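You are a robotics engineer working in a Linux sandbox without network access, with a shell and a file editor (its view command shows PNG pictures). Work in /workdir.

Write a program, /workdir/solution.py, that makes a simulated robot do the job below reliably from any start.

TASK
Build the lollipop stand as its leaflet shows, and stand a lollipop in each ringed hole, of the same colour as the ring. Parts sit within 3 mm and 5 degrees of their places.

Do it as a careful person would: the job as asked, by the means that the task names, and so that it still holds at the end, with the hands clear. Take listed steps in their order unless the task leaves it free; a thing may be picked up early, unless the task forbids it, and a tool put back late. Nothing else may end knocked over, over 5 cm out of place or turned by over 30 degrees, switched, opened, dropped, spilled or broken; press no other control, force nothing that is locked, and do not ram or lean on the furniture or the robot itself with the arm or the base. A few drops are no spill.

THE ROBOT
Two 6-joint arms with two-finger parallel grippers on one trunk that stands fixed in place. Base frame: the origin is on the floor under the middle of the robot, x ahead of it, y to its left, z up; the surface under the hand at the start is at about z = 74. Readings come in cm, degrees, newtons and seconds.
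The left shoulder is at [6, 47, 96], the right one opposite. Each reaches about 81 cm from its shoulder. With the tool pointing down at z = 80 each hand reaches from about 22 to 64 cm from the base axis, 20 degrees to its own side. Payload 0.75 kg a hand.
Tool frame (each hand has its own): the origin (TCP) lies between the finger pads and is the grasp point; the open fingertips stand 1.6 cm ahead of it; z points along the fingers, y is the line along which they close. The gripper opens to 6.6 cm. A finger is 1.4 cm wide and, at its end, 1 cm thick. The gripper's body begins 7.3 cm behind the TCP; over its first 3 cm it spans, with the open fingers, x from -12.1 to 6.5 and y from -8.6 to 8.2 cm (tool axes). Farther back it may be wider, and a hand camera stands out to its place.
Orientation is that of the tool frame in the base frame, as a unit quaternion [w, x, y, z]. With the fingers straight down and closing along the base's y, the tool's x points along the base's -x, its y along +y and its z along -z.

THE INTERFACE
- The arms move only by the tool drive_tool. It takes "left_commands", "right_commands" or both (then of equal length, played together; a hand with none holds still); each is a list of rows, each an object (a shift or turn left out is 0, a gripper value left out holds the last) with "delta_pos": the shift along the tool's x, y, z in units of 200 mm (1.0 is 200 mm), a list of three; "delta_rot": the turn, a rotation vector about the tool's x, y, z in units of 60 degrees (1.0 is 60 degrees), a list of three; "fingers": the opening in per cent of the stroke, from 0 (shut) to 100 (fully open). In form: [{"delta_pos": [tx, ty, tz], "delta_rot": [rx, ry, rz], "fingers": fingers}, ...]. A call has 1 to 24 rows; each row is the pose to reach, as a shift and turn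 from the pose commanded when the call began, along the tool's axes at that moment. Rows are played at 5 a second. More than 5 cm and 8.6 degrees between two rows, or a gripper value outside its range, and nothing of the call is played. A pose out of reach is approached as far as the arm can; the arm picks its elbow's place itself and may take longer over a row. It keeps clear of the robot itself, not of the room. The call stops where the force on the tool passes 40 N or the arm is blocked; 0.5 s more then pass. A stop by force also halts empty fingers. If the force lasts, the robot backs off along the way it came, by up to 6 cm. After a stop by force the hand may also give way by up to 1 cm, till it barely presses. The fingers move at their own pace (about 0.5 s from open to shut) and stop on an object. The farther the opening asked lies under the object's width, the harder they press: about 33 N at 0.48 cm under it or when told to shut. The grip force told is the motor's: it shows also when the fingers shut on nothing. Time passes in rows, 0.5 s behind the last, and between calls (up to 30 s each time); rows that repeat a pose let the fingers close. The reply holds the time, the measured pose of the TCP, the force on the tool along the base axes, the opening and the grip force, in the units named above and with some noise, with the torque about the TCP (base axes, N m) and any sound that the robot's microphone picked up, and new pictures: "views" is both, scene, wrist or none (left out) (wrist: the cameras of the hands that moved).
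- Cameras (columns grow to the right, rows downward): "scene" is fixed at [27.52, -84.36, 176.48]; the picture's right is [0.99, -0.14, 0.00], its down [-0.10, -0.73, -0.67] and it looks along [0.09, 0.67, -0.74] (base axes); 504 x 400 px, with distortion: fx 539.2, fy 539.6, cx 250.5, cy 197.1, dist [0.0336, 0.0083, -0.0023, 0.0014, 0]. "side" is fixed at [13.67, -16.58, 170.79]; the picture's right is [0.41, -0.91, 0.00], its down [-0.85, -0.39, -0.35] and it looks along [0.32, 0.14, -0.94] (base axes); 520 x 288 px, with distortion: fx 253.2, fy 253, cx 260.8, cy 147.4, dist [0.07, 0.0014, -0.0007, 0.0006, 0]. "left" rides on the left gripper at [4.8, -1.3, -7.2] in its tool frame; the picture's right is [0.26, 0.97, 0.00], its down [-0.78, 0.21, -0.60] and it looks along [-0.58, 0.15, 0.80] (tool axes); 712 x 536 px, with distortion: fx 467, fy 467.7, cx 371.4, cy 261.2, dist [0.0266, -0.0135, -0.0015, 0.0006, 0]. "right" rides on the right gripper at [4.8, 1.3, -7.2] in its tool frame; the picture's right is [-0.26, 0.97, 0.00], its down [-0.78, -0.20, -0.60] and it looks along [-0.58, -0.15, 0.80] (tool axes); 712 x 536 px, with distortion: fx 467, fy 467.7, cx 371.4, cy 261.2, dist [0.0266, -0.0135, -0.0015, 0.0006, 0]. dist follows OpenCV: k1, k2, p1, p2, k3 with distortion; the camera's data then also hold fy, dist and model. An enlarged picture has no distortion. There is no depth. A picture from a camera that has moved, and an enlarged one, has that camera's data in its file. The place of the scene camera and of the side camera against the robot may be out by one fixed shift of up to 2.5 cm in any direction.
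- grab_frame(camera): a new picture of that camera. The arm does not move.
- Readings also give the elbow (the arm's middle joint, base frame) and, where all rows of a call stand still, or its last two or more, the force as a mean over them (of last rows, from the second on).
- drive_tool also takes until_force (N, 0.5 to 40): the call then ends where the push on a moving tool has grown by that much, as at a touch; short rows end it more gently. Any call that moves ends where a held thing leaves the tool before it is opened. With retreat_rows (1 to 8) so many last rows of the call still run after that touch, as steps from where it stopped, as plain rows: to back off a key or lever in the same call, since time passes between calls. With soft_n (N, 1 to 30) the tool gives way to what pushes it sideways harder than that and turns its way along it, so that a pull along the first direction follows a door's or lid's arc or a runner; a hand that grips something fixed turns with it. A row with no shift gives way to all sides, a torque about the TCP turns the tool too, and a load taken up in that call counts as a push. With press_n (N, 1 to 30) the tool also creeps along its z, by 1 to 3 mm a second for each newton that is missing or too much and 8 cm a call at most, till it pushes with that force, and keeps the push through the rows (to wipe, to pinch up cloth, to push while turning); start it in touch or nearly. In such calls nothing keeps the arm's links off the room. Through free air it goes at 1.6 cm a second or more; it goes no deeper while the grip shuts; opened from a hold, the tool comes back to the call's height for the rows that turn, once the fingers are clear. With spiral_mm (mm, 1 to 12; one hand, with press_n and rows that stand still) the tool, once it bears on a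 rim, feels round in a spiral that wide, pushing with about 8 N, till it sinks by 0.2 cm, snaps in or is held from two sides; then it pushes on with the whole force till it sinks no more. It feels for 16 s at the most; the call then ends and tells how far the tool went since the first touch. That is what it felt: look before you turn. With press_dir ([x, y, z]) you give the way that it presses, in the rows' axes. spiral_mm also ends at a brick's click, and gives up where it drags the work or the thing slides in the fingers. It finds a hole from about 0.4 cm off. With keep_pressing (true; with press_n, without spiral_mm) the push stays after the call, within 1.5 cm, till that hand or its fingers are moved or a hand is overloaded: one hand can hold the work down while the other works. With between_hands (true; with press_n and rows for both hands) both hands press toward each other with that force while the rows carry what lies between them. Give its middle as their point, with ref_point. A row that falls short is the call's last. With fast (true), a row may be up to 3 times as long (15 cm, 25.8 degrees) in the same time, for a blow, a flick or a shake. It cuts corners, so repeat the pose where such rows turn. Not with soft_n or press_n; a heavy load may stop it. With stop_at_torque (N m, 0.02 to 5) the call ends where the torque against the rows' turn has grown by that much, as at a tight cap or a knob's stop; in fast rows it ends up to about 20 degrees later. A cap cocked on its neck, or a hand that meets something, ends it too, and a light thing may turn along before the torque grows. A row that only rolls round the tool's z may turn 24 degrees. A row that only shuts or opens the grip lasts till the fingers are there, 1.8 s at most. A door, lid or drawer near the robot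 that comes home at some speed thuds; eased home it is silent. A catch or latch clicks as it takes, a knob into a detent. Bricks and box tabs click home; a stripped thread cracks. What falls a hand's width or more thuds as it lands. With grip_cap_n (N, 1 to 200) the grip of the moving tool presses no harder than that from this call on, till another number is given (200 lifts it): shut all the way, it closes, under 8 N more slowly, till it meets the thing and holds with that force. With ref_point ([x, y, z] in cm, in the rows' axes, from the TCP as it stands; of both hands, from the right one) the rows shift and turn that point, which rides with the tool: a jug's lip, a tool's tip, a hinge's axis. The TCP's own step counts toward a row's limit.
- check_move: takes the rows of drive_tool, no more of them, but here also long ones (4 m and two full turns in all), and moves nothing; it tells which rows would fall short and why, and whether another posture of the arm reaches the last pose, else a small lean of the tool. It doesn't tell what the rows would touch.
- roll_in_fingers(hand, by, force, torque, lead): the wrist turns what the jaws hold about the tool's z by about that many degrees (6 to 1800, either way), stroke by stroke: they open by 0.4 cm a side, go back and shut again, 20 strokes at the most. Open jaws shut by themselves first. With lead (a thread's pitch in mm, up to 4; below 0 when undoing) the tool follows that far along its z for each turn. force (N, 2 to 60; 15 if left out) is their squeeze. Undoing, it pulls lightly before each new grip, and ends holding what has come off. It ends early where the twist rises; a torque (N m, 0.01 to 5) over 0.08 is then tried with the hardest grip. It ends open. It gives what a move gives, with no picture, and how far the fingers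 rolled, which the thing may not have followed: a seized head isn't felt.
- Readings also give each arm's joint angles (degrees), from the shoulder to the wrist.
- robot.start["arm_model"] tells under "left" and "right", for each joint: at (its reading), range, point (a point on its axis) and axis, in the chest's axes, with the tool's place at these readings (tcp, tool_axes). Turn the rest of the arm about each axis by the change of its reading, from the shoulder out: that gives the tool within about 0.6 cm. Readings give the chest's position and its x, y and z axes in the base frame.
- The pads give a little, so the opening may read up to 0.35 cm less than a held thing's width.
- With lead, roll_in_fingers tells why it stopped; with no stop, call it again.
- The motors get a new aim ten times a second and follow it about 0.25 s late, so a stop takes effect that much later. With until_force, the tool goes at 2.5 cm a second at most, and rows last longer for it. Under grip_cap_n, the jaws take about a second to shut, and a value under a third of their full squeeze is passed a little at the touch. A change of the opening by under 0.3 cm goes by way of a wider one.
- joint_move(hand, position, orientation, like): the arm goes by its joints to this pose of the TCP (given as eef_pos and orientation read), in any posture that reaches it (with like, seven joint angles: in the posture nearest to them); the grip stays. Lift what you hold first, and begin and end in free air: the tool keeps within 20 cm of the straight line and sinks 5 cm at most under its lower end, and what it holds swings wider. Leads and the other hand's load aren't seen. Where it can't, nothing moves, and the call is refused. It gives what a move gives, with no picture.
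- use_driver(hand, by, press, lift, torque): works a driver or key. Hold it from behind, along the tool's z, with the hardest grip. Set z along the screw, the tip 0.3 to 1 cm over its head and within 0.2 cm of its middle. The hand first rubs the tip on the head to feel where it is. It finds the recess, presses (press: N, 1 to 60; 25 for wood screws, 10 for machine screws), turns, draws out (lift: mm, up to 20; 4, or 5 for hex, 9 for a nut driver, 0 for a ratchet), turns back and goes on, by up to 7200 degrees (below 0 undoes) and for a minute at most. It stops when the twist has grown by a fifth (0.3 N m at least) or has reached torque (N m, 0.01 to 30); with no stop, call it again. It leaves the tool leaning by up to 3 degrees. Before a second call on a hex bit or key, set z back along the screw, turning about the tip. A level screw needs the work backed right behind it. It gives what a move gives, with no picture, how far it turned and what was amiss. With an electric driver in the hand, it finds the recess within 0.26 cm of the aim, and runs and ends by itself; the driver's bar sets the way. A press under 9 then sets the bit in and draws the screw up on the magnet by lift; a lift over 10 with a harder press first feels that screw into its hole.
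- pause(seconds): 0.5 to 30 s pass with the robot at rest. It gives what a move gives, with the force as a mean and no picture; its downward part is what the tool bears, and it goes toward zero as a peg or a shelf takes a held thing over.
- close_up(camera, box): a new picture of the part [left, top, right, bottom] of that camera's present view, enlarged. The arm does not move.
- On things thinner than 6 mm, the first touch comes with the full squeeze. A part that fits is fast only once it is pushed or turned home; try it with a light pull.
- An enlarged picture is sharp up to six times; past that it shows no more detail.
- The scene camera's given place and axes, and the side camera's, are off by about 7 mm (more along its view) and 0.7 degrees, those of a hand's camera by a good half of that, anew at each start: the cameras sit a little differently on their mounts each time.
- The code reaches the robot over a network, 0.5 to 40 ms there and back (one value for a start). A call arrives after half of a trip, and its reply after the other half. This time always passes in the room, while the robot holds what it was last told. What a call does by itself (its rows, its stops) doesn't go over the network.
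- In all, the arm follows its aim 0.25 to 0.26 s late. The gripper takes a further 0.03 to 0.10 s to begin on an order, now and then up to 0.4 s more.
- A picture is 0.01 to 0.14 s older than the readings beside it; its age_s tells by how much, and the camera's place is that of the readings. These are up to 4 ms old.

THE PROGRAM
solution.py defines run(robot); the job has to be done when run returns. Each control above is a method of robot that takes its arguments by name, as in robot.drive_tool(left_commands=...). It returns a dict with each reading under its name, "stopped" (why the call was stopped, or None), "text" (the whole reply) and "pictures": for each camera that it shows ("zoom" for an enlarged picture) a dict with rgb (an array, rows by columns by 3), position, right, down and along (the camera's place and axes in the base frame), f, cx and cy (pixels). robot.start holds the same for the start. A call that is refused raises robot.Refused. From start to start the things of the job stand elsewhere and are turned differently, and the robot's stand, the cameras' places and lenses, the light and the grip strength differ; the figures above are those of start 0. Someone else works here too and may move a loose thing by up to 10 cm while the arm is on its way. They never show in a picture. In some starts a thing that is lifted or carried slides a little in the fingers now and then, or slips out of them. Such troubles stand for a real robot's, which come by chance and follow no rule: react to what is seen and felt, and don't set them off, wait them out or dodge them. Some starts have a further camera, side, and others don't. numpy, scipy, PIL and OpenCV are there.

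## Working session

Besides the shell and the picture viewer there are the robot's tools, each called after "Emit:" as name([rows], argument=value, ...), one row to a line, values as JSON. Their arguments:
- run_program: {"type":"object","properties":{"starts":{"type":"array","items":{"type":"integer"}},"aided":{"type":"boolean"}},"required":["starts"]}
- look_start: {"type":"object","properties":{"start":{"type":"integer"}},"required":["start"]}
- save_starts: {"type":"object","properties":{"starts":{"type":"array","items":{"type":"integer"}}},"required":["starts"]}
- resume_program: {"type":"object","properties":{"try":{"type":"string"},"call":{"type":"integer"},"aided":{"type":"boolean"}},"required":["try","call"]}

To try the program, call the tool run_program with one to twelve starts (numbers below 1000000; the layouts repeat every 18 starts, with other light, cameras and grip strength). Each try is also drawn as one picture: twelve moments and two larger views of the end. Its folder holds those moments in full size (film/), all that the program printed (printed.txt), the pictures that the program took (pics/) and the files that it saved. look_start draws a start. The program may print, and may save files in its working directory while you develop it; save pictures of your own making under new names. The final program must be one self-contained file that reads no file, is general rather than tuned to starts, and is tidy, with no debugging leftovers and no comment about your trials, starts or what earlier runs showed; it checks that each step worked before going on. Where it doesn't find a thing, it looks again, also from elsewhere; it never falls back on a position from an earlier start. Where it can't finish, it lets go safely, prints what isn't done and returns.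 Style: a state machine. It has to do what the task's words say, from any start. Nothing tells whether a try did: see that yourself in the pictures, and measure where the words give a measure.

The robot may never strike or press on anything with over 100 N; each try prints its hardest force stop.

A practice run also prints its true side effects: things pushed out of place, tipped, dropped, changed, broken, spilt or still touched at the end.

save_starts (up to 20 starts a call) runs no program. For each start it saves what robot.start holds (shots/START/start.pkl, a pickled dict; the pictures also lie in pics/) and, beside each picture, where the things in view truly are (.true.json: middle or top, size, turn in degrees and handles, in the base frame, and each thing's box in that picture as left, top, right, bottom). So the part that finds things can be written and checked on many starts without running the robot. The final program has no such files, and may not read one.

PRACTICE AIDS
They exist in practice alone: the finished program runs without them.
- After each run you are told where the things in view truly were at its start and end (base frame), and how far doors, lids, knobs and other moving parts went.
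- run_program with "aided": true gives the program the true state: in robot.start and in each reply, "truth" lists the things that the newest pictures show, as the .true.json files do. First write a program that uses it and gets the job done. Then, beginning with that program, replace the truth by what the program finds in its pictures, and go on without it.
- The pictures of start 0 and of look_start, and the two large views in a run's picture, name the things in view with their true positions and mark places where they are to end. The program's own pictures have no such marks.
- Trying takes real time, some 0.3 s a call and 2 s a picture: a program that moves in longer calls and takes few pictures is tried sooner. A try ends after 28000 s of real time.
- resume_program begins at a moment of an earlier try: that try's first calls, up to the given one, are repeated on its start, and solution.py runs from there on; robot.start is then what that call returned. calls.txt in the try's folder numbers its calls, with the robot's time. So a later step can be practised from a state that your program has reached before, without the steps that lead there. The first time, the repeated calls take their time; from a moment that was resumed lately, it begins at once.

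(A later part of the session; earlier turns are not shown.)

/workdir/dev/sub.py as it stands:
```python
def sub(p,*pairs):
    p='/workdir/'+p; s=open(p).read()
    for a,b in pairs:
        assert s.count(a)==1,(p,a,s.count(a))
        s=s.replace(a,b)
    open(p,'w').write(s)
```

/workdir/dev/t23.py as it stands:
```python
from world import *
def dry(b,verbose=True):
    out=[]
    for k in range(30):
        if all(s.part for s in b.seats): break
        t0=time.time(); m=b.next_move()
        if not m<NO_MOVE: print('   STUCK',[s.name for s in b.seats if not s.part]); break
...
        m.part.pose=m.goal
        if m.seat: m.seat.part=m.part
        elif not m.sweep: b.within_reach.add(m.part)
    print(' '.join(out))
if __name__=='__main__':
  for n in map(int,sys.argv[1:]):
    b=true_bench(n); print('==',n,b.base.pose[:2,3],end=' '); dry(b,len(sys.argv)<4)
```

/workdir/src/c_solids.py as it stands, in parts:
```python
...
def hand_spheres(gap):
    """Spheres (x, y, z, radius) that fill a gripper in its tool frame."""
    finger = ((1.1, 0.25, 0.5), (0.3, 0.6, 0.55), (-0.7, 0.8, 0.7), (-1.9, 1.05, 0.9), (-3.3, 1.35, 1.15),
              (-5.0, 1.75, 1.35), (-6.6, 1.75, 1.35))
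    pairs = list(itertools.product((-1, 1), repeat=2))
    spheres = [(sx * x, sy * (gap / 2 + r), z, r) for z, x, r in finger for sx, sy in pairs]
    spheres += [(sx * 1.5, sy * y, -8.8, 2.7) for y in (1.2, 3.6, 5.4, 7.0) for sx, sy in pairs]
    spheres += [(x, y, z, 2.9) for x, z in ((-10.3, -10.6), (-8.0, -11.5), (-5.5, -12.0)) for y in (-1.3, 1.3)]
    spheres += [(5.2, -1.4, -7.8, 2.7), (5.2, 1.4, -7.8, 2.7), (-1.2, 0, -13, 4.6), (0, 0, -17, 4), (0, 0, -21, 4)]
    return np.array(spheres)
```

```bash
cd /workdir; sed -n 261,500p src/k_job.py; cat dev/hook.py dev/stop2.py dev/build.sh
```

```text
        fit = part.refit(views, held, doubt(turn, slide, inv(held) @ shift(z=PAD)), pose(rx(-90), PAD * UP))
        if fit.matched() < 0.25 * fit.total(())[1] - 3:
            raise Setback(f'the {part.name} is not in the hand as it was')
        return fit

    def measure_held(self, view, turn, slide):
        fit = self.fit_held([view], turn, slide)
        self.carry_as(fit.pose)
        return fit

    def carry(self):
        move = self.move
        arm, height = move.arm, 2.5 + move.part.depth * bool(move.seat)
        arm.travel(arm.joints(shift(z=height) @ move.goal @ inv(move.held)), self.obstacles(arm))
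        self.check_grip()
        return self.line_up if move.seat else self.lay_down

    def lay_down(self):
        move = self.move
        move.arm.arrive(shift(z=0.1) @ move.goal @ inv(move.held), 2 * UP)
        self.check_grip()
        self.bench.within_reach.add(move.part)
        return self.release

    def line_up(self):
        """Measures where the part and its seat are, and holds it over the seat."""
        move = self.move
        self.tries += 1
        if self.tries > MOST_TRIES:
            raise Setback(f'the {move.part.name} does not go into its seat')
        if isinstance(move.part, Lollipop):
            self.sight_tip()
        else:
            move.arm.arrive(shift(z=move.part.depth + 1.0) @ move.goal @ inv(move.held), 1.5 * UP, look=True)
            self.measure_held(move.arm.view(), (1, 4, 1), (0.3, 0.05, 0.3))
            self.postures = self.postures or self.lookouts()
            self.aim = self.fit_held(self.watch(2), 2, 0.3).pose
        for _ in range(5):
            move.arm.arrive(shift(z=move.part.depth + 0.6) @ move.goal @ inv(self.aim), 1.5 * UP)
            dev_note(self, 'hover')
            if norm(self.offsets()[:, :2]).max() < 0.12:
                break
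        return self.insert

    def sight_tip(self):
        """Measures a lollipop and its hole by the hand's own camera, with the tip showing against the ring."""
        move = self.move
        arm, part = move.arm, move.part

        def from_hole(tool):
            eye, mouth = (tool @ arm.camera)[:3, 3], move.seat.entries()[0]
            ray = apply(tool @ move.held, -part.length * UP) - eye
            return eye + ray * (mouth[2] - eye[2]) / ray[2] - mouth

        for _ in range(4):
            tool = shift(z=part.depth + 1.5) @ move.goal @ inv(move.held)
            beside = 0.9 * unit(tool[:3, 1] * [1, 1, 0]) * np.sign(arm.camera[1, 3])
            arm.arrive(pose(p=beside - from_hole(tool)) @ tool, 1.5 * UP, look=True)
            view = arm.view()
            fit = self.measure_held(view, (2, 4, 2), (0.3, 0.05, 0.3))
            self.anchor(view, True)
            dev_print('     tip at', from_hole(arm.tool), 'beside', beside, 'pitch %.1f' % pitch(-move.held[:3, 2]), move.held[:3, 3])
            if fit.matched('tip') >= 4 and norm(from_hole(arm.tool) - beside) < 0.3:
                return
        raise Setback(f'the tip of the {part.name} is not to be seen')

    def lookouts(self):
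        """Two postures from which the free hand's camera sees the seat and the held part from different sides."""
        move = self.move
        arm, watcher, board = move.arm, move.arm.other, move.seat.board
        mouths = move.seat.entries()
        target = mouths.mean(0) + UP
        poses = np.concatenate([watcher.viewpoints(target, d, np.arange(-30, 91, 10), range(-135, 181, 45))
                                for d in (21, 27, 34)])
        eyes = (poses @ watcher.camera)[:, :3, 3]
        slant = angle_between(eyes - target, UP)
        poses, eyes, slant = (values[(slant > 25) & (slant < 72)] for values in (poses, eyes, slant))
        tool = move.goal @ inv(move.held)
        sweep = [arm.solid(arm.joints(T)) for T in (tool, tool @ shift(z=-APPROACH))]
        q, strain, room = watcher.rate(poses, self.obstacles(watcher) + sweep)
        good = room > 3
        q, poses, eyes, costs = q[good], poses[good], eyes[good], strain[good] + ((slant[good] - 52) / 25) ** 2
        if not len(q):
            raise Setback(f'the {watcher.name} camera has no view of the seat')
        blockers = [Cloud(*arm.spheres(arm.read, load=NO_LOAD)), *self.bench.things(board)]
        rim = apply(board.pose, np.vstack([edge.points[::12] for edge in board.edges]))
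        outline = apply(arm.tool, arm.load[:, :3])
        outline = outline[norm(outline - arm.tool[:3, 3]) > 2.5]
        held = move.part.solids(arm.tool @ move.held)
        sights = (mouths + 0.5 * UP, blockers, 3), (rim, blockers + held, 5), (outline, blockers, 3)
        for points, solids, weight in sights:
            costs += weight * (1 - np.mean(is_in_sight(eyes, points, solids) & watcher.pictures(poses, points), 1))
        costs += (norm(eyes - target) / 30) ** 2
        apart = angle_between((eyes - target)[:, None], eyes - target)
        pairs = costs[:, None] + costs + (np.maximum(45 - apart, 0) / 15) ** 2 + cdist(q, q, 'chebyshev') / 200
        return list(q[list(np.unravel_index(np.argmin(pairs), pairs.shape))])

    def watch(self, count):
        """Takes views from so many of the lookouts, the nearest first, and yields each at once."""
        watcher = self.move.arm.other
        for i, q in enumerate(sorted(self.postures, key=lambda q: np.abs(q - watcher.read).max())[:count]):
            if np.abs(q - watcher.read).max() > 4:
                watcher.travel(q, self.obstacles(watcher), FULL_GAP, look=True)
            yield self.anchor(watcher.view(), i == 0)

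    def anchor(self, view, may_have_slid):
        """Sets a view right by the seat's board, after bringing the stand's place up to date if it may have slid."""
        board = self.move.seat.board
        covariance = doubt(0.15, 0.08) + may_have_slid * doubt(*SLIDING)
        fit = fit_outline(board.outline, [view], board.pose, covariance, (24, 14, 8, 4, 3), 1.2)
        if fit.matched(*board.rings) < 18:
            raise Setback(f'the {board.name} is not where it was')
        if may_have_slid:
            self.move.goal = self.bench.move_stand(board, fit.pose) @ self.move.goal
        view.at = board.pose @ inv(fit.pose) @ view.at
        return view

    def offsets(self):
        return self.move.seat.offsets(self.move.arm.tool @ self.aim, self.move.goal)

    def insert(self):
        """Lowers the part into its seat, with a light push and a wiggle where it catches."""
        move = self.move
        arm, part, tool, mouth = move.arm, move.part, move.goal @ inv(self.aim), move.seat.entries().mean(0)
        arm.arrive(shift(z=part.depth - 0.4) @ tool, 1.5 * UP, learn=0)
        dev_note(self, 'entry')
        arm.bear(shift(z=part.depth / 3 + part.drop) @ tool, np.zeros((2, 3)), mouth)
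        dev_note(self, 'half')
        for down, sideways in part.pushes:
            wiggle = rz(np.arange(0, 720 * bool(sideways), 60))[:, :, 0] * sideways
            arm.bear(shift(z=part.drop) @ tool, np.vstack([wiggle, np.zeros((2, 3))]) - down * UP, mouth)
            dev_note(self, f'push {down}')
            if self.offsets()[:, 2].max() < 0.1 + 2 * part.drop:
                break
        arm.bear(arm.tool, np.zeros((2, 3)), mouth)
        at = move.seat.sight(arm.tool @ self.aim, list(self.watch(1))) if self.postures else arm.tool @ self.aim
        dev_print('     seen', at is not None and move.seat.offsets(at, move.goal).ravel())
        if at is not None and move.seat.offsets(at, move.goal)[:, 2].max() < 0.8:
            return self.release
        arm.slide(shift(z=part.depth + 1.5 - self.offsets()[:, 2].min()) @ arm.tool)
        return self.line_up

    def release(self):
        move = self.move
        arm = move.arm
        move.part.pose, arm.load = move.goal, NO_LOAD
        arm.set_gap(move.hold.release)
        arm.slide(arm.tool @ shift(z=-APPROACH), look=bool(move.seat))
        return self.check if move.seat else self.choose

    def check(self):
        move = self.move
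        move.seat.part, view = move.part, move.arm.view()
        with contextlib.suppress(Setback):
            self.anchor(view, False)
        views = [view, *self.watch(1)]
        if not self.bench.is_home(move.seat, move.seat.sight(move.part.pose, views)):
            raise Setback(f'the {move.part.name} is not in its seat')
        return self.choose

    # -- states: putting things right, and ending

    def recover(self):
        """Gets the hands clear after a setback. A part that is still held is carried on; else all is found anew."""
        move = self.move
        if not self.is_calibrated:
            return self.find_base
        if move and len(move.arm.load) and move.hold.is_filled(move.arm.gap):
            self.back_off(move.arm, shift(z=3) @ move.arm.tool)
            return self.regain
        if move:
            self.move, move.arm.load = None, NO_LOAD
            self.bench.failures.append(move)
            move.arm.set_gap(move.hold.opening)
            self.back_off(move.arm, move.arm.tool @ shift(z=-3))
        self.views = []
        return self.survey

    def back_off(self, arm, tool):
        if np.isfinite(arm.strain(arm.chain.joints(tool))) and tool[2, 3] < TABLE + 30:
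            arm.slide(tool)

    def regain(self):
        """Finds the stand and the held part anew. After too many tries the part is laid down, to be taken afresh."""
        move, bench = self.move, self.bench
        self.tries += 1
        if self.tries <= MOST_TRIES:
            self.look_at_stand(move.arm.other)
            self.measure_held(move.arm.view(), (2, 8, 2), (0.6, 0.05, 0.6))
        self.park(move.arm.other)
        take, onward = Take(move.arm, move.part, move.hold, move.held[None], np.zeros(1)), NO_MOVE
        if move.seat and (self.tries <= MOST_TRIES or move.part.resting is None):
            onward, self.tries = bench.setting(take, move.seat, bench.solids()), self.tries % MOST_TRIES
        if not onward < NO_MOVE and move.part.resting is not None:
            bench.failures.append(move)
            onward = bench.laying(take, *bench.spots(move.part))
        if not onward < NO_MOVE:
            onward = bench.letting_go(move)
        if not onward < NO_MOVE:
            raise Setback(f'there is no place for the {move.part.name}')
        self.move, self.aim, self.postures = onward, onward.held, []
        return self.carry

    def inspect(self):
        arm = self.arms[self.chance.integers(2)]
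        self.park(arm.other)
        self.views = self.look_at_stand(arm)
        self.bench.check_seats(self.views)
        return self.survey if self.bench.filled() < len(self.bench.seats) else None

    def finish(self):
        """Lets go of what is still held, takes the hands clear and tells what is not done."""
        for arm in self.arms:
            with contextlib.suppress(Setback):
                if len(arm.load):
                    move = self.bench.letting_go(self.move)
                    if move < NO_MOVE:
                        arm.travel(arm.joints(move.goal @ inv(move.held)), self.obstacles(arm))
                    arm.load = NO_LOAD
                if self.move and self.move.arm is arm:
                    arm.set_gap(min(arm.gap + 1.1, FULL_GAP))
                    self.back_off(arm, arm.tool @ shift(z=-APPROACH))
                self.park(arm)
        empty = [seat.name for seat in self.bench.seats if seat.part is None]
        print('Not in place: ' + ', '.join(empty) + '.' if empty else 'The stand is built and filled.')


def run(robot):
    job = Job(robot)
    job.work(job.find_base)


# ================================================================ development hook
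import pickle, time, traceback, os, sys
np.set_printoptions(precision=2, suppress=True, linewidth=220)
import builtins
_LOG = open('log.txt', 'w'); _TAIL = []
def print(*a):
    builtins.print(*a, file=_LOG, flush=True); s = ' '.join(map(str, a)); _TAIL.append(s[:170])
    if s.startswith(('Setback', 'EXC', 'Not in', 'The stand', 'real')): builtins.print('[%d %.0fs]' % (DEV['calls'] + DEV['base_calls'], DEV['last']['clock']), s)
DEV = dict(calls=0, pics={}, views=[], log=[], t0=time.time(), last=None)
class Tap:
    def __init__(self, robot):
        self._robot = robot; self.Refused = robot.Refused; self.start = robot.start
        self._note(self.start)
    def _note(self, r):
        if 'clock' in r: DEV['last'] = r
        if r.get('truth'): DEV['truth'] = r['truth']
        for c, p in (r.get('pictures') or {}).items():
            p['id'] = (c, DEV['pics'].get(c, 0)); DEV['pics'][c] = p['id'][1] + 1
    def __getattr__(self, name):
        f = getattr(self._robot, name)
        def call(**kw):
            r = f(**kw); DEV['calls'] += 1; self._note(r)
            DEV['log'].append((DEV['calls'], name, kw, {k: v for k, v in r.items() if k not in ('pictures', 'text')}))
            for k in r:
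                if 'reach' in k or k == 'heard' or 'short' in k: print('  !!', DEV['calls'] + DEV['base_calls'], k, r[k])
            return r
        return call
_view_init = View.__init__
def _init(self, picture, at, gains=None, mount=None, gap=None):
    _view_init(self, picture, at, gains, mount, gap)
    self.id, self.gains, self.call = picture.get('id'), gains, DEV['calls']
    DEV['views'].append(self)
    for v in DEV['views'][:-60]:
        if not getattr(v, 'kept', 0) and sys.getrefcount(v) < 5: v.rgb = v.clear = v.tint = None
View.__init__ = _init
def _dump():
    pickle.dump([dict(id=v.id, at=v.at, gains=v.gains, mount=v.mount, gap=v.gap, arm=v.arm, joints=v.joints, call=v.call) for v in DEV['views']], open('views.pkl', 'wb'))
    pickle.dump(DEV['log'], open('log.pkl', 'wb'))
_run = run
def run(robot):
    try:
        (dev_run if 'dev_run' in globals() else _run)(Tap(robot))
    except Exception:
        print('EXCEPTION', ''.join(traceback.format_exc().splitlines(True)[-5:]))
    finally:
        _dump(); builtins.print('filled', sum(s.part is not None for s in DEV['job'].bench.seats)); print('real %.0f s, cpu %.0f s' % (time.time() - DEV['t0'], time.process_time()))

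import io, base64, zlib
class _P(pickle.Pickler):
    def persistent_id(self, o):
        if isinstance(o, Tap): return ('robot',)
        if isinstance(o, View): return ('none',)
        if isinstance(o, dict) and o and all(isinstance(v, tuple) and len(v) == 2 and getattr(v[1], 'ndim', 0) == 3 for v in o.values()): return ('none',)
        if o is NOT_FOUND: return ('class', 'NOT_FOUND')
        if isinstance(o, type) and globals().get(o.__name__) is o: return ('class', o.__name__)
        if o is NO_MOVE: return ('class', 'NO_MOVE')
        if isinstance(o, dict) and 'rgb' in o: return ('none',)
class _U(pickle.Unpickler):
    def persistent_load(self, p):
        return self.robot if p[0] == 'robot' else globals()[p[1]] if p[0] == 'class' else None
def _thaw(data, robot):
    u = _U(io.BytesIO(zlib.decompress(data))); u.robot = robot
    return u.load()
def _freeze(job, name):
    f = io.BytesIO(); _P(f).dump((job, name)); return zlib.compress(f.getvalue())
DEV['states'] = []; DEV['fits'] = []; DEV['base_calls'] = 0
def _wrap_state(name):
    f = getattr(Job, name)
    def state(self):
        DEV['job'] = self
        m = self.move; k = DEV['calls'] + DEV['base_calls']
        DEV['states'].append((k, name, _freeze(self, name)))
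        print('[%d %.0fs] %s' % (k, DEV['last']['clock'], name), (m.part.name, m.arm.name, round(float(m.cost), 1), 'seat' if m.seat else m.goal[:2, 3], m.sweep or 'h%d' % m.part.holds.index(m.hold)) if name == 'approach' else '')
        if DEV.get('halt') or DEV.get('stop') and DEV['stop'](self, name): DEV['halt'] = 1; return None
        out = f(self)
        if name == 'find_parts': print('   ', '; '.join('%s %s' % (p.name.split()[0], 'MISSING' if p.pose is None else p.pose[:3, 3].round(1)) for p in self.bench.parts if self.bench.is_loose(p)))
        return out
    state.__name__ = name
    setattr(Job, name, state)
for _n in 'find_base calibrate_arms survey find_parts choose approach nudge grasp carry lay_down line_up insert release check recover regain inspect finish'.split():
    if hasattr(Job, _n): _wrap_state(_n)
def _logged(f):
    def g(outline, views, guess, *a, **k):
        DEV['depth'] = DEV.get('depth', 0) + 1
        try: F = f(outline, views, guess, *a, **k)
        finally: DEV['depth'] -= 1
        if not DEV['depth'] and DEV['states'] and DEV['states'][-1][1] not in ('find_base', 'calibrate_arms', 'find_parts', 'survey'):
            o = getattr(outline, '__self__', None)
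            DEV['fits'].append(dict(call=DEV['calls'] + DEV['base_calls'], state=DEV['states'][-1][1], kind=type(o).__name__, name=getattr(o, 'name', '?'), views=[(v.id, v.at) for v in views], guess=guess, pose=F.pose, counts=F.counts))
            d = to_twist(inv(guess) @ F.pose)
            if DEV.get('loud', 1): print('     fit%d' % (len(DEV['fits']) - 1), getattr(o, 'name', '?'), 'turn', d[:3].round(1), 'move', F.pose[:3, 3] - guess[:3, 3], ' '.join('%s %d/%d' % (n, c[2], c[1]) for n, c in sorted(F.counts.items()) if c[1]))
        return F
    return g
fit_outline = _logged(fit_outline)
for _c in (Part, Lollipop):
    _c.refit = (lambda f: lambda self, *a: _logged(lambda o, *b: f(self, *b))(self.outline, *a))(_c.refit)
dev_print = print
def dev_note(job, what):
    m = job.move; a = m.arm; r = DEV['last']; d = to_twist(inv(m.goal) @ a.tool @ job.aim)
    print('    ', what, 'off', job.offsets().ravel(), 'turn', (m.goal[:3, :3] @ d[:3]).round(1), 'F', r[a.name + '_wrist_force'], 'dq', a.command - a.read, 'gap', a.gap)
_play = Arm.play
def _play_logged(self, path, *a, **k):
    try: return _play(self, path, *a, **k)
    finally: DEV['log'][-1][3]['cmd'] = (self.name, self.command, self.read)
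Arm.play = _play_logged
_dump0 = _dump
def _dump():
    _dump0(); pickle.dump(DEV['states'], open('states.pkl', 'wb')); pickle.dump(DEV['fits'], open('fits.pkl', 'wb'))
def dev_print(*a):
    if a[0].strip() != '?': print(*a)

def _stop(job, name):
    DEV['rec'] = DEV.get('rec', 0) + (name == 'recover')
    return DEV['rec'] >= 2
DEV['stop'] = _stop
#!/bin/sh
# usage: build.sh [final | extra files]
cd /workdir
if [ "$1" = final ]; then cat src/*.py > solution.py; else cat src/*.py dev/hook.py "$@" > solution.py; fi
python3 -m py_compile solution.py
```

```bash
cd /workdir; cat src/e_parts.py src/b_chain.py
```

```text
# ---------------------------------------------------------------- the parts

TABLE = 74.0
RING_RADIUS = 1.35
PAD = 0.65  # how far the middle of the finger pads lies ahead of the tool's origin
SPINS = pose(rz(np.arange(0, 360, 10)))


def rod_edges(name, cue, eye, radius, low, high, count, ends):
    """The silhouette of a rod along z: its two sides and the named ends."""
    axes = rz(heading(eye))
    spread = math.degrees(math.acos(min(radius / max(norm(eye[:2]), 1e-6), 1)))
    edges, count = [], math.ceil(count * min(1.3 * norm(unit(eye)[:2]), 1))
    for side in (-1, 1):
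        outward = axes @ rz(side * spread)[:, 0]
        edges.append(line_edge(name, cue, radius * outward + low * UP, radius * outward + high * UP, outward, count))
    for z, sense in ((low, -1), (high, 1)):
        if z in ends:
            span = (spread, 360 - spread) if (eye[2] - z) * sense > 0 else (-spread, spread)
            edges.append(arc_edge(ends[z], cue, z * UP, radius, round(4 + 12 * radius), axes, span))
            edges[-1].outward = edges[-1].outward + sense * UP
    return edges


def passes_rod(eye, points, radius, low, high):
    """Whether the lines of sight to the points go through a rod along z."""
    rays = points - eye
    limits = np.sort((np.array([low, high]) - eye[2]) / (rays[:, 2:] + 1e-9), 1)
    nearest = -rays[:, :2] @ eye[:2] / (np.sum(rays[:, :2] ** 2, 1) + 1e-9)
    return norm(eye[:2] + rays[:, :2] * np.clip(nearest, *limits.T)[:, None]) < radius


def pitch(direction):
    """How far a direction in the tool frame is turned from the fingers toward the side that the camera looks at."""
    return np.degrees(np.arctan2(-direction[..., 0], direction[..., 2]))


@dataclass
class Hold:
    """A way to hold a part."""
    points: list  # where the pads may take it
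    width: float
    opening: float
    cost: float = 0.0
    skew: float = 3.5  # how far the closing line may be from square
    depth: float = PAD  # how far ahead of the tool's origin the point lies
    banks: tuple = (0,)  # how the closing line may slope
    for_seat: bool = True

    @property
    def release(self):
        return self.width + 1.1

    def is_filled(self, gap):
        return max(self.width - 0.6, 0.08) < gap < self.width + 0.4


class Part:
    """A thing on the table: where it is, how it looks, the room that it takes and how it is held.

    `turns` leave it the same, and `resting` is how it lies on a level. It goes into its seat by `depth`,
    of which it may slide the last `drop` by itself.
    """
    blocks, holds, turns, depth, drop, resting = (), (), np.eye(4)[None], 0.0, 0.0, None
    pushes = ((1, 0), (2, 1.5), (5, 2))  # downward and wiggling forces with which it is coaxed home

    def __init__(self, name):
        self.name, self.pose = name, None

    def skew(self, closing):
        """How far a closing line, given in the part's frame, is from square to its faces."""
        return 90 - np.abs(90 - angle_between(closing, (1, 0, 0)))

    def grips(self, at, hold):
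        """Its poses in the tool frame for all the ways to take it by a hold."""
        level_axis = at[:3, np.argmin(np.abs(at[2, :2]))]
        azimuth, lean, bank = grid(heading(level_axis) + np.arange(0, 360, 10), np.arange(-72, 73, 4), hold.banks)
        R = np.swapaxes(tool_axes(azimuth, lean, 180) @ rx(bank), 1, 2) @ at[:3, :3]
        R = R[self.skew(R[:, 1]) < hold.skew]
        return np.concatenate([pose(R, hold.depth * UP - R @ point) for point in np.array(hold.points)])

    def settled(self, helds, hold):
        """Its poses in the tool frame once the fingers have shut on it."""
        return helds

    def refit(self, views, guess, covariance, hinge):
        """Fits the part near a guess; it may have swung about the z axis of a hinge."""
        swings = range(-18, 19, 6)
        fits = [fit_outline(self.outline, views, guess, covariance, (16, 10, 6, 4, 3), start=start)
                for start in hinge @ pose(rz(swings)) @ inv(hinge) @ guess]
        return fits[np.argmax([fit.matched() - 0.15 * abs(swing) for fit, swing in zip(fits, swings)])]

    def solids(self, at=None):
        return [block(self.pose if at is None else at, *sizes) for sizes in self.blocks]

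    def spheres(self):
        """Spheres (x, y, z, radius) that stand for the part while it is carried."""
        rows = []
        for *spans, radius in self.blocks:
            size = max(radius, 0.7)
            inset = size - radius
            steps = [np.linspace(a + inset, b - inset, math.ceil((b - a) / 2.5) + 1) if b - a > 2 * inset
                     else [(a + b) / 2] for a, b in spans]
            rows += [(*point, size) for point in itertools.product(*steps)]
        return np.array(rows)


class Board(Part):
    """A drilled board; its frame lies in the middle of the top, x toward the back, y to the left."""
    size, rings, holes = (), {}, ()

    def __init__(self, name):
        super().__init__(name)
        x, y = self.size[0] / 2, self.size[1] / 2
        self.blocks = (((-x, x), (-y, y), (-self.size[2], 0), 0.0),)
        self.edges = [arc_edge(colour, colour, np.r_[xy, 0], RING_RADIUS, 36) for colour, xy in self.rings.items()]
        for s in (-1, 1):
            self.edges.append(line_edge('rim', 'light', (s * x, -y, 0), (s * x, y, 0), (s, 0, 0), 40))
            self.edges.append(line_edge('rim', 'light', (-x, s * y, 0), (x, s * y, 0), (0, s, 0), round(4 * x)))

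    def outline(self, eye):
        return self.edges

    def is_seen(self, fit):
        return (fit.matched(*self.rings) > 40 and fit.share(*self.rings) > 0.5
                and fit.matched('rim') > 20 and fit.share('rim') > 0.4)


class Base(Board):
    size = (12.0, 22.0, 2.6)
    rings = {'orange': (-3.7, -7.5), 'green': (-3.7, -2.5), 'yellow': (-3.7, 2.5), 'red': (-3.7, 7.5)}
    holes = ((3.5, 8.6), (3.5, -8.6))


class Shelf(Board):
    size = (4.8, 20.4, 1.8)
    rings = {'pink': (-0.8, -5.0), 'blue': (-0.8, 0.0), 'purple': (-0.8, 5.0)}
    holes = ((0.0, 8.6), (0.0, -8.6))
    slot = (1.5, 0.0)
    depth, resting = 1.5, shift(z=1.8)
    holds = [Hold([(0, y, -0.55) for y in (0, -2.5, 2.5, -5, 5)], 4.8, opening, cost)
             for opening, cost in ((6.4, 0), (5.5, 1.5))]

    def grip_cost(self, held):
        return (norm(held[:, :3, 3] - PAD * UP) / 3.5) ** 2 + (pitch(-held[:, :3, 2]) / 50) ** 2


class Rod(Part):
    """A part that is round about its z axis."""
    turns = SPINS

    def skew(self, closing):
        return np.abs(90 - angle_between(closing, UP))


class Post(Rod):
    """A rod with a pin at each end; its frame lies in its middle, z along it."""
    radius, half, pin_radius, pin = 1.0, 3.5, 0.5, 1.5
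    blocks = (((0, 0), (0, 0), (-2.8, 2.8), 1.05), ((0, 0), (0, 0), (-4.6, 4.6), 0.5))
    depth, resting, turns = 1.5, pose(ry(90), UP), np.concatenate([SPINS, SPINS @ pose(rx(180))])
    holds = [Hold([(0, 0, 2.0), (0, 0, -2.0)], 2.0, opening, cost) for opening, cost in ((3.7, 0), (2.7, 1.5))]

    def grip_cost(self, held):
        return ((pitch(held[:, :3, 3] - PAD * UP) - 20) / 70) ** 2

    def outline(self, eye):
        end = self.half + self.pin - 0.05
        body = rod_edges('body', 'wood', eye, self.radius, -self.half, self.half, 24,
                         {-self.half: 'shoulder', self.half: 'shoulder'})
        pins = rod_edges('pin', 'wood', eye, self.pin_radius, self.half, end, 6, {end: 'pin'})
        pins += rod_edges('pin', 'wood', eye, self.pin_radius, -end, -self.half, 6, {-end: 'pin'})
        return ([edge.without(passes_rod(eye, edge.points, self.pin_radius + 0.1, -end, end)) for edge in body]
                + [edge.without(passes_rod(eye, edge.points, self.radius + 0.1, -self.half, self.half))
                   for edge in pins])

    def is_seen(self, fit):
        return fit.matched() > 20 and fit.share() > 0.45


class Sign(Part):
    """A printed panel with a tab below; its frame lies in the middle of the panel's lower edge, x toward the back."""
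    half_width, height, half_tab, tab, half_thickness = 7.0, 10.6, 3.0, 1.7, 0.15
    blocks = (((0, 0), (-6.9, 6.9), (0.1, 10.5), 0.15), ((0, 0), (-2.9, 2.9), (-1.6, 0), 0.15))
    depth, holds = 1.45, [Hold([(0, y, 8.6) for y in (0, -2.5, 2.5, -5, 5)], 0.3, 4.5)]

    def grip_cost(self, held):
        return ((pitch(-held[:, :3, 2]) - 20) / 70) ** 2 + (apply(inv(held), [PAD * UP])[:, 0, 1] / 4) ** 2

    def outline(self, eye):
        w, h, t, d = self.half_width, self.height, self.half_tab, -self.tab
        lines = [('top', (-w, h), (w, h), (0, 1), 40), ('tab', (-t, d), (t, d), (0, -1), 18)]
        for s in (-1, 1):
            lines += [('side', (s * w, 0), (s * w, h), (s, 0), 30), ('foot', (s * t, 0), (s * w, 0), (0, -1), 12),
                      ('tab', (s * t, d), (s * t, 0), (s, 0), 5)]
        edges = []
        for name, a, b, outward, count in lines:
            facing = (eye[1:] - a) @ outward > 0
            x = self.half_thickness * np.sign(eye[0]) * (-1 if facing else 1)
            edges.append(line_edge(name, 'print', (x, *a), (x, *b), (x, *outward), count))
        return edges

    def is_seen(self, fit):
        return fit.matched() > 40 and fit.share('top', 'side', 'foot') > 0.4


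class Lollipop(Rod):
    """Its frame lies in the middle of the head, z pointing away from the stick."""
    radius, stick_radius, neck, length = 1.36, 0.19, 2.6, 7.5
    blocks = (((0, 0), (0, 0), (0, 0), 1.35), ((0, 0), (0, 0), (-7.3, -2), 0.25))
    depth, drop, resting, pushes = 1.45, 0.3, pose(ry(-81.2), 1.35 * UP), ((0, 0), (0, 1))
    holds = [Hold([(0, 0, 0)], 2.64, 4.3, 0, 42), Hold([(0, 0, 0)], 2.64, 3.3, 1.5, 42),
             Hold([(0, 0, 0)], 2.64, 3.3, 2.5, 50, 0.9, (0, -12, 12), False),
             Hold([(0, 0, z) for z in (-3.3, -4.4, -5.5)], 0.38, 1.4, 2.5, 4, 1.1, (0, -8, 8, -16, 16), False),
             Hold([(0, 0, z) for z in (-3.8, -5.2)], 0.38, 2.6, 4, 46, 1.1, (0, -10, 10), False)]
    straddle = Hold([], 2.64, 3.0)

    def __init__(self, colour):
        super().__init__(colour + ' lollipop')
        self.colour = colour

    def grip_cost(self, held):
        """The hand's own camera has to see the tip, between the fingers and past the head."""
        angle, skew = pitch(-held[:, :3, 2]), np.abs(held[:, 1, 2])
        return np.where((angle > 58) & (angle < 100) & (skew < 0.2), ((angle - 74) / 16) ** 2 + (skew / 0.15) ** 2, np.inf)

    def settled(self, helds, hold):
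        """Pads that shut on the stick turn it square."""
        if hold.width > 1:
            return helds
        along = unit(helds[..., :3, 2] * [1, 0, 1])
        across = np.broadcast_to((0, 1, 0), along.shape)
        point = inv(helds)[..., 2, :] @ (0, 0, hold.depth, 1)
        R = np.stack([np.cross(across, along), across, along], -1)
        return pose(R, hold.depth * UP - along * point[..., None])

    def rolled(self, way):
        """Its pose after its head is pushed along the table; the tip trails."""
        stick = -self.length * self.pose[:3, 2]
        return pose(rz(heading(stick - way) - heading(stick)) @ self.pose[:3, :3], self.pose[:3, 3] + way)

    def head_outline(self, eye):
        share = min(self.radius ** 2 / (eye @ eye), 0.9)
        return [arc_edge('head', self.colour, eye * share, self.radius * math.sqrt(1 - share), 48,
                         turn_onto(UP, unit(eye)))]

    def outline(self, eye):
        head = self.head_outline(eye)[0]
        stick = rod_edges('stick', 'plain', eye, self.stick_radius, -self.length, -self.neck - 0.2, 20,
                          {-self.length: 'tip'})
        return [head.without(head.points[:, 2] < -0.8 * self.radius),
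                *(edge.without(self.is_covered(eye, edge.points)) for edge in stick)]

    def is_covered(self, eye, points):
        """Whether the head or the wrapper's neck lies on the lines of sight to the points."""
        behind_head = norm(np.cross(unit(points - eye), eye)) < self.radius + 0.05
        return behind_head | passes_rod(eye, points, 0.5, -self.neck, -1)

    def stick_evidence(self, views, head, directions, margin):
        """How well the pictures show a coloured neck, and a stick, that go from the head in each direction."""
        steps = np.r_[1.8, 2.2, np.linspace(3.0, 7.0, 9), [self.length] * 3]
        beyond = np.r_[np.zeros(12), margin, 2 * margin]
        weights = np.array([[1, 1] + [0] * 12, [0, 0] + [1] * 9 + [2, -2, -1]]).T
        total, count = np.array([0.5, 0]), np.array([1, 3])
        for view in views:
            eye = view.at[:3, 3]
            points = head + directions[:, None] * steps[:, None]
            across = unit(np.cross(directions, head - eye))[:, None]
            points += np.cross(unit(points - eye), across) * beyond[:, None]
            (middle, seen), *sides = (view.colours_at(points + k * margin * across) for k in (0, -1, 1))
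            evidence = np.clip(np.minimum(*(stands_out(middle, side, 'plain') for side, _ in sides)), 0, 1)
            evidence[:, :2] = likeness(*hue_saturation(middle[:, :2]), self.colour)
            seen &= norm(np.cross(unit(points - eye), head - eye)) > self.radius + 0.1
            total = total + (evidence * seen) @ weights
            count = count + seen @ np.maximum(weights, 0)
        return (total / count).T

    def refit(self, views, guess, covariance, hinge):
        asides = np.stack(grid((0, -1.3, 1.3), (0, -1.3, 1.3), [0]), -1) @ views[0].at[:3, :3].T
        fits = (fit_outline(self.head_outline, views, guess, covariance, (28, 16, 9, 5, 3), start=start)
                for start in pose(p=asides) @ guess)
        head = max(fits, key=Fit.matched).pose[:3, 3]
        stick = -guess[:3, 2]
        across = unit(np.cross(hinge[:3, 2], stick))
        swing, sway = grid(np.arange(-36, 36.1, 0.75), np.arange(-8, 8.1, 0.5))
        directions = (rz(swing) @ ry(sway))[..., 0] @ np.array([stick, across, np.cross(stick, across)])
        scores = self.stick_evidence(views, head, directions, 0.33)[1] - (swing / 120) ** 2 - (sway / 25) ** 2
        guess = pose(turn_onto(stick, directions[np.argmax(scores)]) @ guess[:3, :3], head)
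        return fit_outline(self.outline, views, guess, doubt((2, 2, 0.01), 0.04), (5, 4, 3))

    def is_seen(self, fit):
        return fit.matched('head') > 12 and max(fit.share('head'), fit.share('stick')) > 0.45


# ---------------------------------------------------------------- kinematics

DRIVEN = [0, 1, 3, 4, 5, 6]


class Chain:
    """An arm's kinematics. Its joints are waist, shoulder, elbow, forearm roll, wrist and tool roll.

    `errors` holds the joints' zero errors and the twist by which the arm's mounting is out.
    """

    def __init__(self, model, chest, errors=np.zeros(12)):
        point = np.array(model['point'])[DRIVEN] + chest
        self.low, self.high = np.array(model['range'])[DRIVEN].T
        self.offsets = errors[:6]
        self.mount = pose(p=point[1]) @ from_twist(errors[6:12])
        self.shoulder = self.mount[:3, 3]
        self.upper = norm(point[2] - point[1])
        self.fore = norm(point[4] - point[2])
        self.hand = norm(np.array(model['tcp']) + chest - point[4])
        self.bend = angle_between(point[2] - point[1], UP) - model['at'][1]

    def links(self, q):
        """Elbow, wrist and tool pose for one set of joint angles or an array of them."""
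        q = np.moveaxis(q + self.offsets, -1, 0)
        waist = self.mount[:3, :3] @ rz(q[0])
        elbow = self.shoulder + self.upper * (waist @ ry(q[1] + self.bend))[..., 2]
        R = waist @ ry(q[1] + q[2])
        wrist = elbow + self.fore * R[..., 2]
        R = R @ rz(q[3]) @ ry(q[4]) @ rz(q[5])
        return elbow, wrist, pose(R, wrist + self.hand * R[..., 2])

    def tool(self, q):
        return self.links(q)[2]

    def joints(self, T):
        """Joint angles for tool poses, elbow up and wrist bent forward; NaN where out of reach."""
        T = inv(self.mount) @ T
        w = T[..., :3, 3] - self.hand * T[..., :3, 2]
        c = (norm(w) ** 2 - self.upper ** 2 - self.fore ** 2) / (2 * self.upper * self.fore)
        bend = np.arccos(np.where(np.abs(c) < 1, c, np.nan))
        rise = np.arctan2(self.fore * np.sin(bend), self.upper + self.fore * c)
        waist, upper, bend = heading(w), angle_between(w, UP) - np.degrees(rise), np.degrees(bend)
        M = ry(-upper - bend) @ rz(-waist) @ T[..., :3, :3]
        return np.stack([waist, upper - self.bend, bend + self.bend, heading(M[..., 2]),
                         angle_between(M[..., 2], UP), heading(M[..., 2, :] * [-1, 1, 1])], -1) - self.offsets
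```

```bash
cd /workdir; cat src/f_arm.py; cat dev/t48.py dev/t47.py
```

```text
# ---------------------------------------------------------------- an arm

FULL_GAP = 6.6
APPROACH, LIFT = 5.0, 4.0
NO_LOAD = np.zeros((0, 4))
# joint travel that surely gets a joint through its friction, and how far a moving joint trails its command
JOINT_SLACK = np.array([0.8, 1.4, 1.2, 1.0, 0.9, 1.0])
JOINT_TRAIL = np.array([0.22, 0.5, 0.5, 0.25, 0.35, 0.45])
JOINT_SAG = np.array([0.0, 0.35, -0.1, 0.0, 0.0, 0.0])
# how far each joint gives way, in degrees for a newton metre
JOINT_GIVE = np.array([1.0, 0.25, 0.25, 1.0, 1.2, 2.0])
# how far the joints' zeros, the arm's mounting and the camera's mounting may be out
ERROR_SPREAD = np.r_[[3.0] * 6, 0.4, 0.4, 0.01, [0.4] * 3, [0.4] * 3, [0.4] * 3]


class Setback(Exception):
    """A step did not work."""


class Arm:
    """One arm with its gripper and camera. Joint angles are as read; poses are the calibrated, true ones."""

    def __init__(self, robot, name):
        start = robot.start
        self.robot, self.name, self.other = robot, name, None
        self.side = 1 if name == 'left' else -1
        self.geometry = start['arm_model'][name], np.array(start['chest position'])
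        self.nominal = Chain(*self.geometry)
        self.take(start)
        self.command, self.in_step = self.read, True
        self.told_camera = inv(self.nominal.tool(self.read)) @ told_pose(self.picture)
        self.calibrate(np.zeros(len(ERROR_SPREAD)))
        self.gains = white_balance(self.picture['rgb'])
        self.lens = View(self.picture, np.eye(4), self.gains, self.camera, FULL_GAP)
        self.trail, self.lead = np.zeros((2, 6)), np.zeros(6)
        self.load = NO_LOAD

    def calibrate(self, errors):
        self.errors = errors
        self.chain = Chain(*self.geometry, errors[:12])
        self.camera = from_twist(errors[12:]) @ self.told_camera

    def take(self, reply):
        w, x, y, z = reply[self.name + '_orientation']
        told = pose(Rotation.from_quat([x, y, z, w]).as_matrix(), reply[self.name + '_eef_pos'])
        self.read = self.nominal.joints(told)
        self.gap = reply[self.name + '_finger_gap']
        self.picture = reply['pictures'].get(self.name) if reply.get('pictures') else None

    @property
    def tool(self):
        return self.chain.tool(self.read)

    def view(self):
        if self.picture is None:
            self.picture = self.robot.grab_frame(camera=self.name)['pictures'][self.name]
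        view = View(self.picture, self.tool @ self.camera, self.gains, self.camera, self.gap)
        view.arm, view.joints, self.picture = self.name, self.read, None
        return view

    # -- what it can reach

    def strain(self, q):
        """How awkward a posture is: 0 at ease, infinite beyond what the arm does well."""
        room = np.minimum(q - self.chain.low, self.chain.high - q).min(-1)
        elbow, wrist = q[..., 2] - self.chain.bend, q[..., 4]
        margins = np.stack([(room - 2) / 18, (elbow - 20) / 35, (wrist - 12) / 20, (108 - wrist) / 15], -1)
        strain = np.sum(np.maximum(1 - margins, 0) ** 2, -1)
        return np.where(np.all(margins > 0, -1), strain, np.inf)

    def spheres(self, q, gap=None, load=None):
        """Centres and radii of spheres that fill the arm and what it holds."""
        elbow, wrist, T = self.chain.links(q)
        hand = np.vstack([hand_spheres(self.gap if gap is None else gap), self.load if load is None else load])
        links = [wrist + t * (elbow - wrist) for t in (0.15, 0.3, 0.45, 0.6, 0.8, 1.0)]
        links += [elbow + t * (self.chain.shoulder - elbow) for t in (0.2, 0.4, 0.6)]
        centres = np.concatenate([apply(T, hand[:, :3]), np.stack(links, -2)], -2)
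        return centres, np.r_[hand[:, 3], [4.5] * len(links)]

    def solid(self, q=None):
        """The arm as an obstacle to the other one."""
        return Cloud(*self.spheres(self.read if q is None else q))

    def rate(self, poses, solids, gap=None, load=None):
        """Joint angles, strain and clearance for tool poses."""
        q = self.chain.joints(poses)
        strain = self.strain(q)
        room = np.full(strain.shape, -np.inf)
        within = np.isfinite(strain)
        if within.any():
            room[within] = clearance(*self.spheres(q[within], gap, load), solids)
        return q, strain, room

    def access(self, poses, solids, gap, least=0.1):
        """The cost of using tool poses, coming along the fingers and going straight up; infinite where it can't."""
        costs = np.zeros(poses.shape[:-2])
        for weight, back, up in ((1, 0, 0), (0.3, APPROACH, 0), (0.3, 0, LIFT), (0.1, APPROACH / 2, 0)):
            left = np.isfinite(costs)
            _, strain, room = self.rate(shift(z=up) @ poses[left] @ shift(z=-back), solids, gap, NO_LOAD)
            costs[left] += weight * np.where(room > least, strain + 2 * np.clip(1 - room, 0, 1) ** 2, np.inf)
        return costs

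    def cheapest(self, poses, costs, solids, gap):
        """The least sum of the given cost and that of access, and the index of the pose that has it."""
        bounds = (costs + self.strain(self.chain.joints(poses))).ravel()
        order, best = np.argsort(bounds), (np.inf, 0)
        for first in range(0, min(len(order), 6000), 150):
            batch = order[first:first + 150]
            if not bounds[batch[0]] < best[0]:
                break
            sums = costs.ravel()[batch] + self.access(poses.reshape(-1, 4, 4)[batch], solids, gap)
            best = min(best, (sums.min(), batch[np.argmin(sums)]))
        return best[0], np.unravel_index(best[1], costs.shape)

    # -- moving

    def divide(self, path, step=4.2, turn=7.5):
        """The joint path after its first point, cut into pieces short enough for a row."""
        pieces = []
        for a, b in zip(path, path[1:]):
            count = 1
            while True:
                T = self.nominal.tool(np.linspace(a, b, count + 1))
                twists = to_twist(inv(T[:-1]) @ T[1:])
                excess = max(norm(twists[:, :3]).max() / turn, norm(twists[:, 3:]).max() / step,
                             np.abs(b - a).max() / count / 12)
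                if excess <= 1:
                    break
                count = math.ceil(count * excess)
            pieces.extend(np.linspace(a, b, count + 1)[1:])
        return np.array(pieces)

    def play(self, path, gap=None, look=False):
        """Commands the joints along a path; a stop on the way is a setback."""
        steps = self.divide([self.command, *path])
        for first in range(0, len(steps), 24):
            part = steps[first:first + 24]
            twists = to_twist(inv(self.nominal.tool(self.command)) @ self.nominal.tool(part))
            rows = [{'delta_pos': (x[3:] / 20).tolist(), 'delta_rot': (x[:3] / 60).tolist()} for x in twists]
            if gap is not None:
                rows[0]['fingers'] = float(np.clip(100 * gap / FULL_GAP, 0, 100))
            views = 'wrist' if look and first + 24 >= len(steps) else 'none'
            reply = self.call(self.robot.drive_tool, **{self.name + '_commands': rows}, views=views)
            stopped = reply['stopped'] or (np.abs(part[-1] - self.read).max() > 12 and 'it fell short')
            self.command = part[-1]
            if stopped or 'out of reach' in reply['text']:
                self.command, self.in_step = self.read, False
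            if stopped:
                raise Setback(f'the {self.name} arm stopped ({stopped})')

    def call(self, control, **arguments):
        try:
            reply = control(**arguments)
        except self.robot.Refused as refusal:
            raise Setback(f'a move of the {self.name} arm was refused ({refusal})') from None
        self.take(reply)
        self.other.take(reply)
        return reply

    def set_gap(self, gap):
        self.play([self.command] * 2, gap)

    def get_in_step(self):
        """After a stop the commanded pose is uncertain; a joint move sets it to the measured one."""
        T = self.nominal.tool(self.read)
        x, y, z, w = Rotation.from_matrix(T[:3, :3]).as_quat()
        self.command = self.read
        self.call(self.robot.joint_move, hand=self.name, position=T[:3, 3].tolist(), orientation=[w, x, y, z])
        self.in_step = True

    def route(self, goal, solids, gap):
        """A joint path to the goal that keeps clear of the solids, lifting the hand on the way where needed."""
        def is_clear(path):
            q = np.vstack([path[0], self.divide(path, 2.0, 6.0)])
            centres, radii = self.spheres(q, gap)
            room = clearance(centres, radii, solids)
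            way = np.r_[0, np.cumsum(norm(np.diff(centres[:, 0], axis=0)))]
            needed = np.minimum(np.minimum(room[0] + 0.15 * way, room[-1] + 0.15 * (way[-1] - way)) - 0.4, 2.5)
            within = np.all((q[1:] > self.chain.low + 1) & (q[1:] < self.chain.high - 1))
            return within and np.all(room > needed) and q[1:, 4].min() > 8

        def lifted(q, height):
            raised = self.chain.joints(shift(z=height) @ self.chain.tool(q))
            near = np.isfinite(self.strain(raised)) and np.abs(raised - q).max() < 60
            return raised if near else q + height * np.array([0, -1.3, 0.4, 0, 0, 0])

        start, chance = self.command, np.random.default_rng(0)
        if is_clear([start, goal]):
            return [goal]
        for a, b in sorted(itertools.product((0, 4, 9, 16, 25), repeat=2), key=sum)[1:]:
            path = [start, lifted(start, a), lifted(goal, b), goal]
            if is_clear(path):
                return path[1:]
        for _ in range(150):
            a, b = lifted(start, chance.uniform(0, 20)), lifted(goal, chance.uniform(0, 20))
            middle = (a + b) / 2 + chance.normal([0, -20, 10, 0, 0, 0], [15, 12, 15, 20, 10, 30])
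            if is_clear([start, a, middle, b, goal]):
                return [a, middle, b, goal]
        raise Setback(f'the {self.name} arm has no clear way')

    def travel(self, goal, solids, gap=None, look=False):
        """Goes to a posture through free air, easing off at the end."""
        wider = max(self.gap, gap or 0)
        path = [q - JOINT_SAG for q in self.route(goal, solids, wider)]
        steps = self.divide([self.command, *path])
        last = steps[-1] - (steps[-2] if len(steps) > 1 else self.command)
        self.play([*steps[:-1], *(steps[-1] - last * share for share in (0.35, 0.1, 0))], gap, look)
        if not self.in_step:
            self.get_in_step()
            self.play([goal - JOINT_SAG] * 2, look=look)

    def joints(self, T):
        q = self.chain.joints(T)
        if not np.all((q > self.chain.low + 1) & (q < self.chain.high - 1)) or q[..., 4].min() < 6:
            raise Setback(f'a pose is out of the reach of the {self.name} arm')
        return q

    def slide(self, T, look=False):
        """Moves the tool along a straight line; the joints' friction is allowed for, but nothing is corrected."""
        count = max(2, math.ceil(norm(T[:3, 3] - self.tool[:3, 3])))
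        q = self.joints(np.array([blend(self.tool, T, t) for t in np.linspace(0, 1, count + 1)]))
        if np.abs(np.diff(q, axis=0)).max() > 40:
            raise Setback(f'the wrist of the {self.name} arm would flip')
        lead = JOINT_TRAIL * np.clip((q[-1] - q[0]) / 0.5, -1, 1) - JOINT_SAG
        self.play([*(q[1:] + lead), q[-1] + lead], look=look)

    def arrive(self, T, back, learn=0.7, look=False):
        """Comes onto a pose from a little way back with every joint in motion, and learns how they trail."""
        goal = self.joints(T)
        way = self.joints(pose(p=back) @ T) - goal
        side = (way > -0.05).astype(int), np.arange(6)
        sense = 2 * side[0] - 1
        self.lead = self.trail[side] - sense * JOINT_TRAIL - JOINT_SAG
        shares = np.array([1, 1, 1, 0.6, 0.3, 0.1, 0])[:, None]
        self.play(goal + self.lead + (way + sense * JOINT_SLACK) * shares, look=look)
        self.trail[side] = np.clip(self.trail[side] + learn * (goal - self.read), -2.5, 2.5)

    def glide(self, T):
        """Goes on slowly from an arrival to a pose nearby."""
        way = self.joints(T) - self.read
        trail = np.where(way > 0, self.trail[0], self.trail[1]) + JOINT_TRAIL * np.sign(way) - JOINT_SAG
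        lead = self.lead + np.minimum(np.abs(way) / 0.3, 1) * (trail - self.lead)
        self.play(self.read + lead + way * np.linspace(0, 1, 10)[:, None])

    def bear(self, T, forces, point):
        """Goes on from an arrival to a pose, and there bears on a point with one force after another."""
        goal = self.joints(T)
        moved = apply(self.chain.tool(goal + 0.01 * np.eye(6)) @ inv(T), [point])[:, 0] - point
        torques = np.asarray(forces, float) @ moved.T / math.radians(0.01) / 100
        self.play(goal + self.lead + JOINT_GIVE * torques)

    def pictures(self, poses, points):
        """For each tool pose and point, whether it is in the picture beside the open fingers."""
        return self.lens.sample(self.lens.pixels(apply(inv(poses @ self.camera), points)))[1]

    def viewpoints(self, target, distance, leans, rolls=(0, 180)):
        """Tool poses from which the camera looks at the target."""
        ahead = heading(target - self.chain.shoulder)
        R = tool_axes(*grid(ahead + np.arange(-75, 76, 15), leans, rolls))
        sight = self.camera[:3, :3] @ unit([0, -0.12, 1])
        return pose(R, target - R @ (self.camera[:3, 3] + distance * sight))
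from t23 import *
def bench(n): return pickle.load(open(f'/workdir/dev/bench{n}.pkl','rb'))
if __name__=='__main__':
  for n in map(int,sys.argv[1:]):
    b=bench(n); print('==',n,b.base.pose[:2,3].round(),end=' '); t0=time.time(); dry(b,len(sys.argv)<3); print('      %.0fs'%(time.time()-t0),flush=True)
"""cache of benches with real maps, one for each layout"""
from t39 import *
import t17
RUNS={0:'019_start18',1:'020_start37',2:'019_start20',3:'020_start39',4:'011_start4',5:'019_start23',6:'019_start24',7:'019_start25',8:'020_start44',9:'019_start27',10:'010_start10',11:'019_start29',12:'019_start30',13:'019_start31',16:'020_start52',17:'011_start17'}
from world import Fake
def build(n,r):
    R=Fake(n); arms=[Arm(R,'right'),Arm(R,'left')]; b=Bench(arms)
    if r[:3] in('010','011'): V,T,B,W=t17.survey(r); b.base.pose=B
    else:
        j,t=table_of(r); V=t.views; b.base.pose=j.base.pose
        for a,o in zip(arms,j.arms): a.calibrate(o.errors)
    t0=time.time(); b.find_parts(V); b.table.views=[]; b.table.tints={}
    for a in arms: a.robot=a.lens=a.picture=None
    print(n,r,'missing',[p.name for p in b.missing()],'sign',None if b.sign.pose is None else b.sign.pose[:3,3],'%.0fs'%(time.time()-t0),flush=True)
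    pickle.dump(b,open(f'/workdir/dev/bench{n}.pkl','wb'))
if __name__=='__main__':
    for n in map(int,sys.argv[1:]): build(n,RUNS[n])
```

```bash
cd /workdir/dev; python3 - <<'E'
from sub import sub
sub('src/c_solids.py',("""    spheres += [(5.2, -1.4, -7.8, 2.7), (5.2, 1.4, -7.8, 2.7), (-1.2, 0, -13, 4.6), (0, 0, -17, 4), (0, 0, -21, 4)]
""","""    spheres += [(x, y, z, 1.6) for x, z in ((5.8, -8.2), (4.2, -9.0)) for y in (-1.4, 1.4)]
    spheres += [(-1.2, 0, -13, 4.6), (0, 0, -17, 4), (0, 0, -21, 4)]
"""))
E
cd ..; dev/build.sh dev/stop2.py; cd dev; cat t23.py | head -50; timeout 500 python3 t48.py 6
```

```text
from world import *
def dry(b,verbose=True):
    out=[]
    for k in range(30):
        if all(s.part for s in b.seats): break
        t0=time.time(); m=b.next_move()
        if not m<NO_MOVE: print('   STUCK',[s.name for s in b.seats if not s.part]); break
        if verbose: print('  %-16s'%m.part.name,m.part.pose[:2,3].round(),say(m),m.sweep or 'h%d'%m.part.holds.index(m.hold),'%.1fs'%(time.time()-t0))
        out.append(m.part.name[:3]+('' if m.seat else '~' if m.sweep else '*')+m.arm.name[0]+'%.0f'%m.cost+('' if m.sweep or m.hold is m.part.holds[0] else 'h%d'%m.part.holds.index(m.hold)))
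        m.part.pose=m.goal
        if m.seat: m.seat.part=m.part
        elif not m.sweep: b.within_reach.add(m.part)
    print(' '.join(out))
if __name__=='__main__':
  for n in map(int,sys.argv[1:]):
    b=true_bench(n); print('==',n,b.base.pose[:2,3],end=' '); dry(b,len(sys.argv)<4)
== 6 [48.  1.]   pink lollipop    [59. 13.] l 7.1 [az-177 ln-28 > az-130 ln-22] to [31.  7.] h80 h0 1.9s
  red lollipop     [62.  1.] l 14.3 [az 152 ln-32 > az -28 ln 18] to [ 33. -13.] h120 h4 3.1s
  post             [ 38. -22.] r 1.7 [az -60 ln 56 > az  30 ln 56] h0 4.8s
  post             [ 41. -29.] r 0.6 [az  70 ln 20 > az  20 ln 20] h0 2.6s
  shelf            [37.  2.] r 3.3 [az  85 ln 32 > az  90 ln 32] h0 0.3s
  sign             [ 48. -22.] r 1.3 [az 111 ln 52 > az  90 ln 52] h0 0.2s
  pink lollipop    [31.  7.] l 0.6 [az-100 ln -8 > az -10 ln 73] h0 0.2s
  blue lollipop    [34. 35.] l 2.8 [az 177 ln -4 > az  -0 ln 77] h1 0.1s
  purple lollipop  [57. 35.] l 0.5 [az  68 ln -8 > az  -0 ln 73] h0 0.1s
  orange lollipop  [30. 25.] l 0.6 [az-122 ln-12 > az -30 ln 69] h0 0.1s
  green lollipop   [64. 33.] l 1.0 [az 145 ln-12 > az -10 ln 68] h0 0.1s
  yellow lollipop  [50. 31.] l 5.2 [az -42 ln-12 > az -12 ln 69] h1 3.1s
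  red lollipop     [ 33. -13.] r 1.6 [az -60 ln-12 > az  10 ln 69] h0 0.1s
pin*l7 red*l14h4 posr2 posr1 sher3 sigr1 pinl1 blul3h1 purl0 oral1 grel1 yell5h1 redr2
      17s
```

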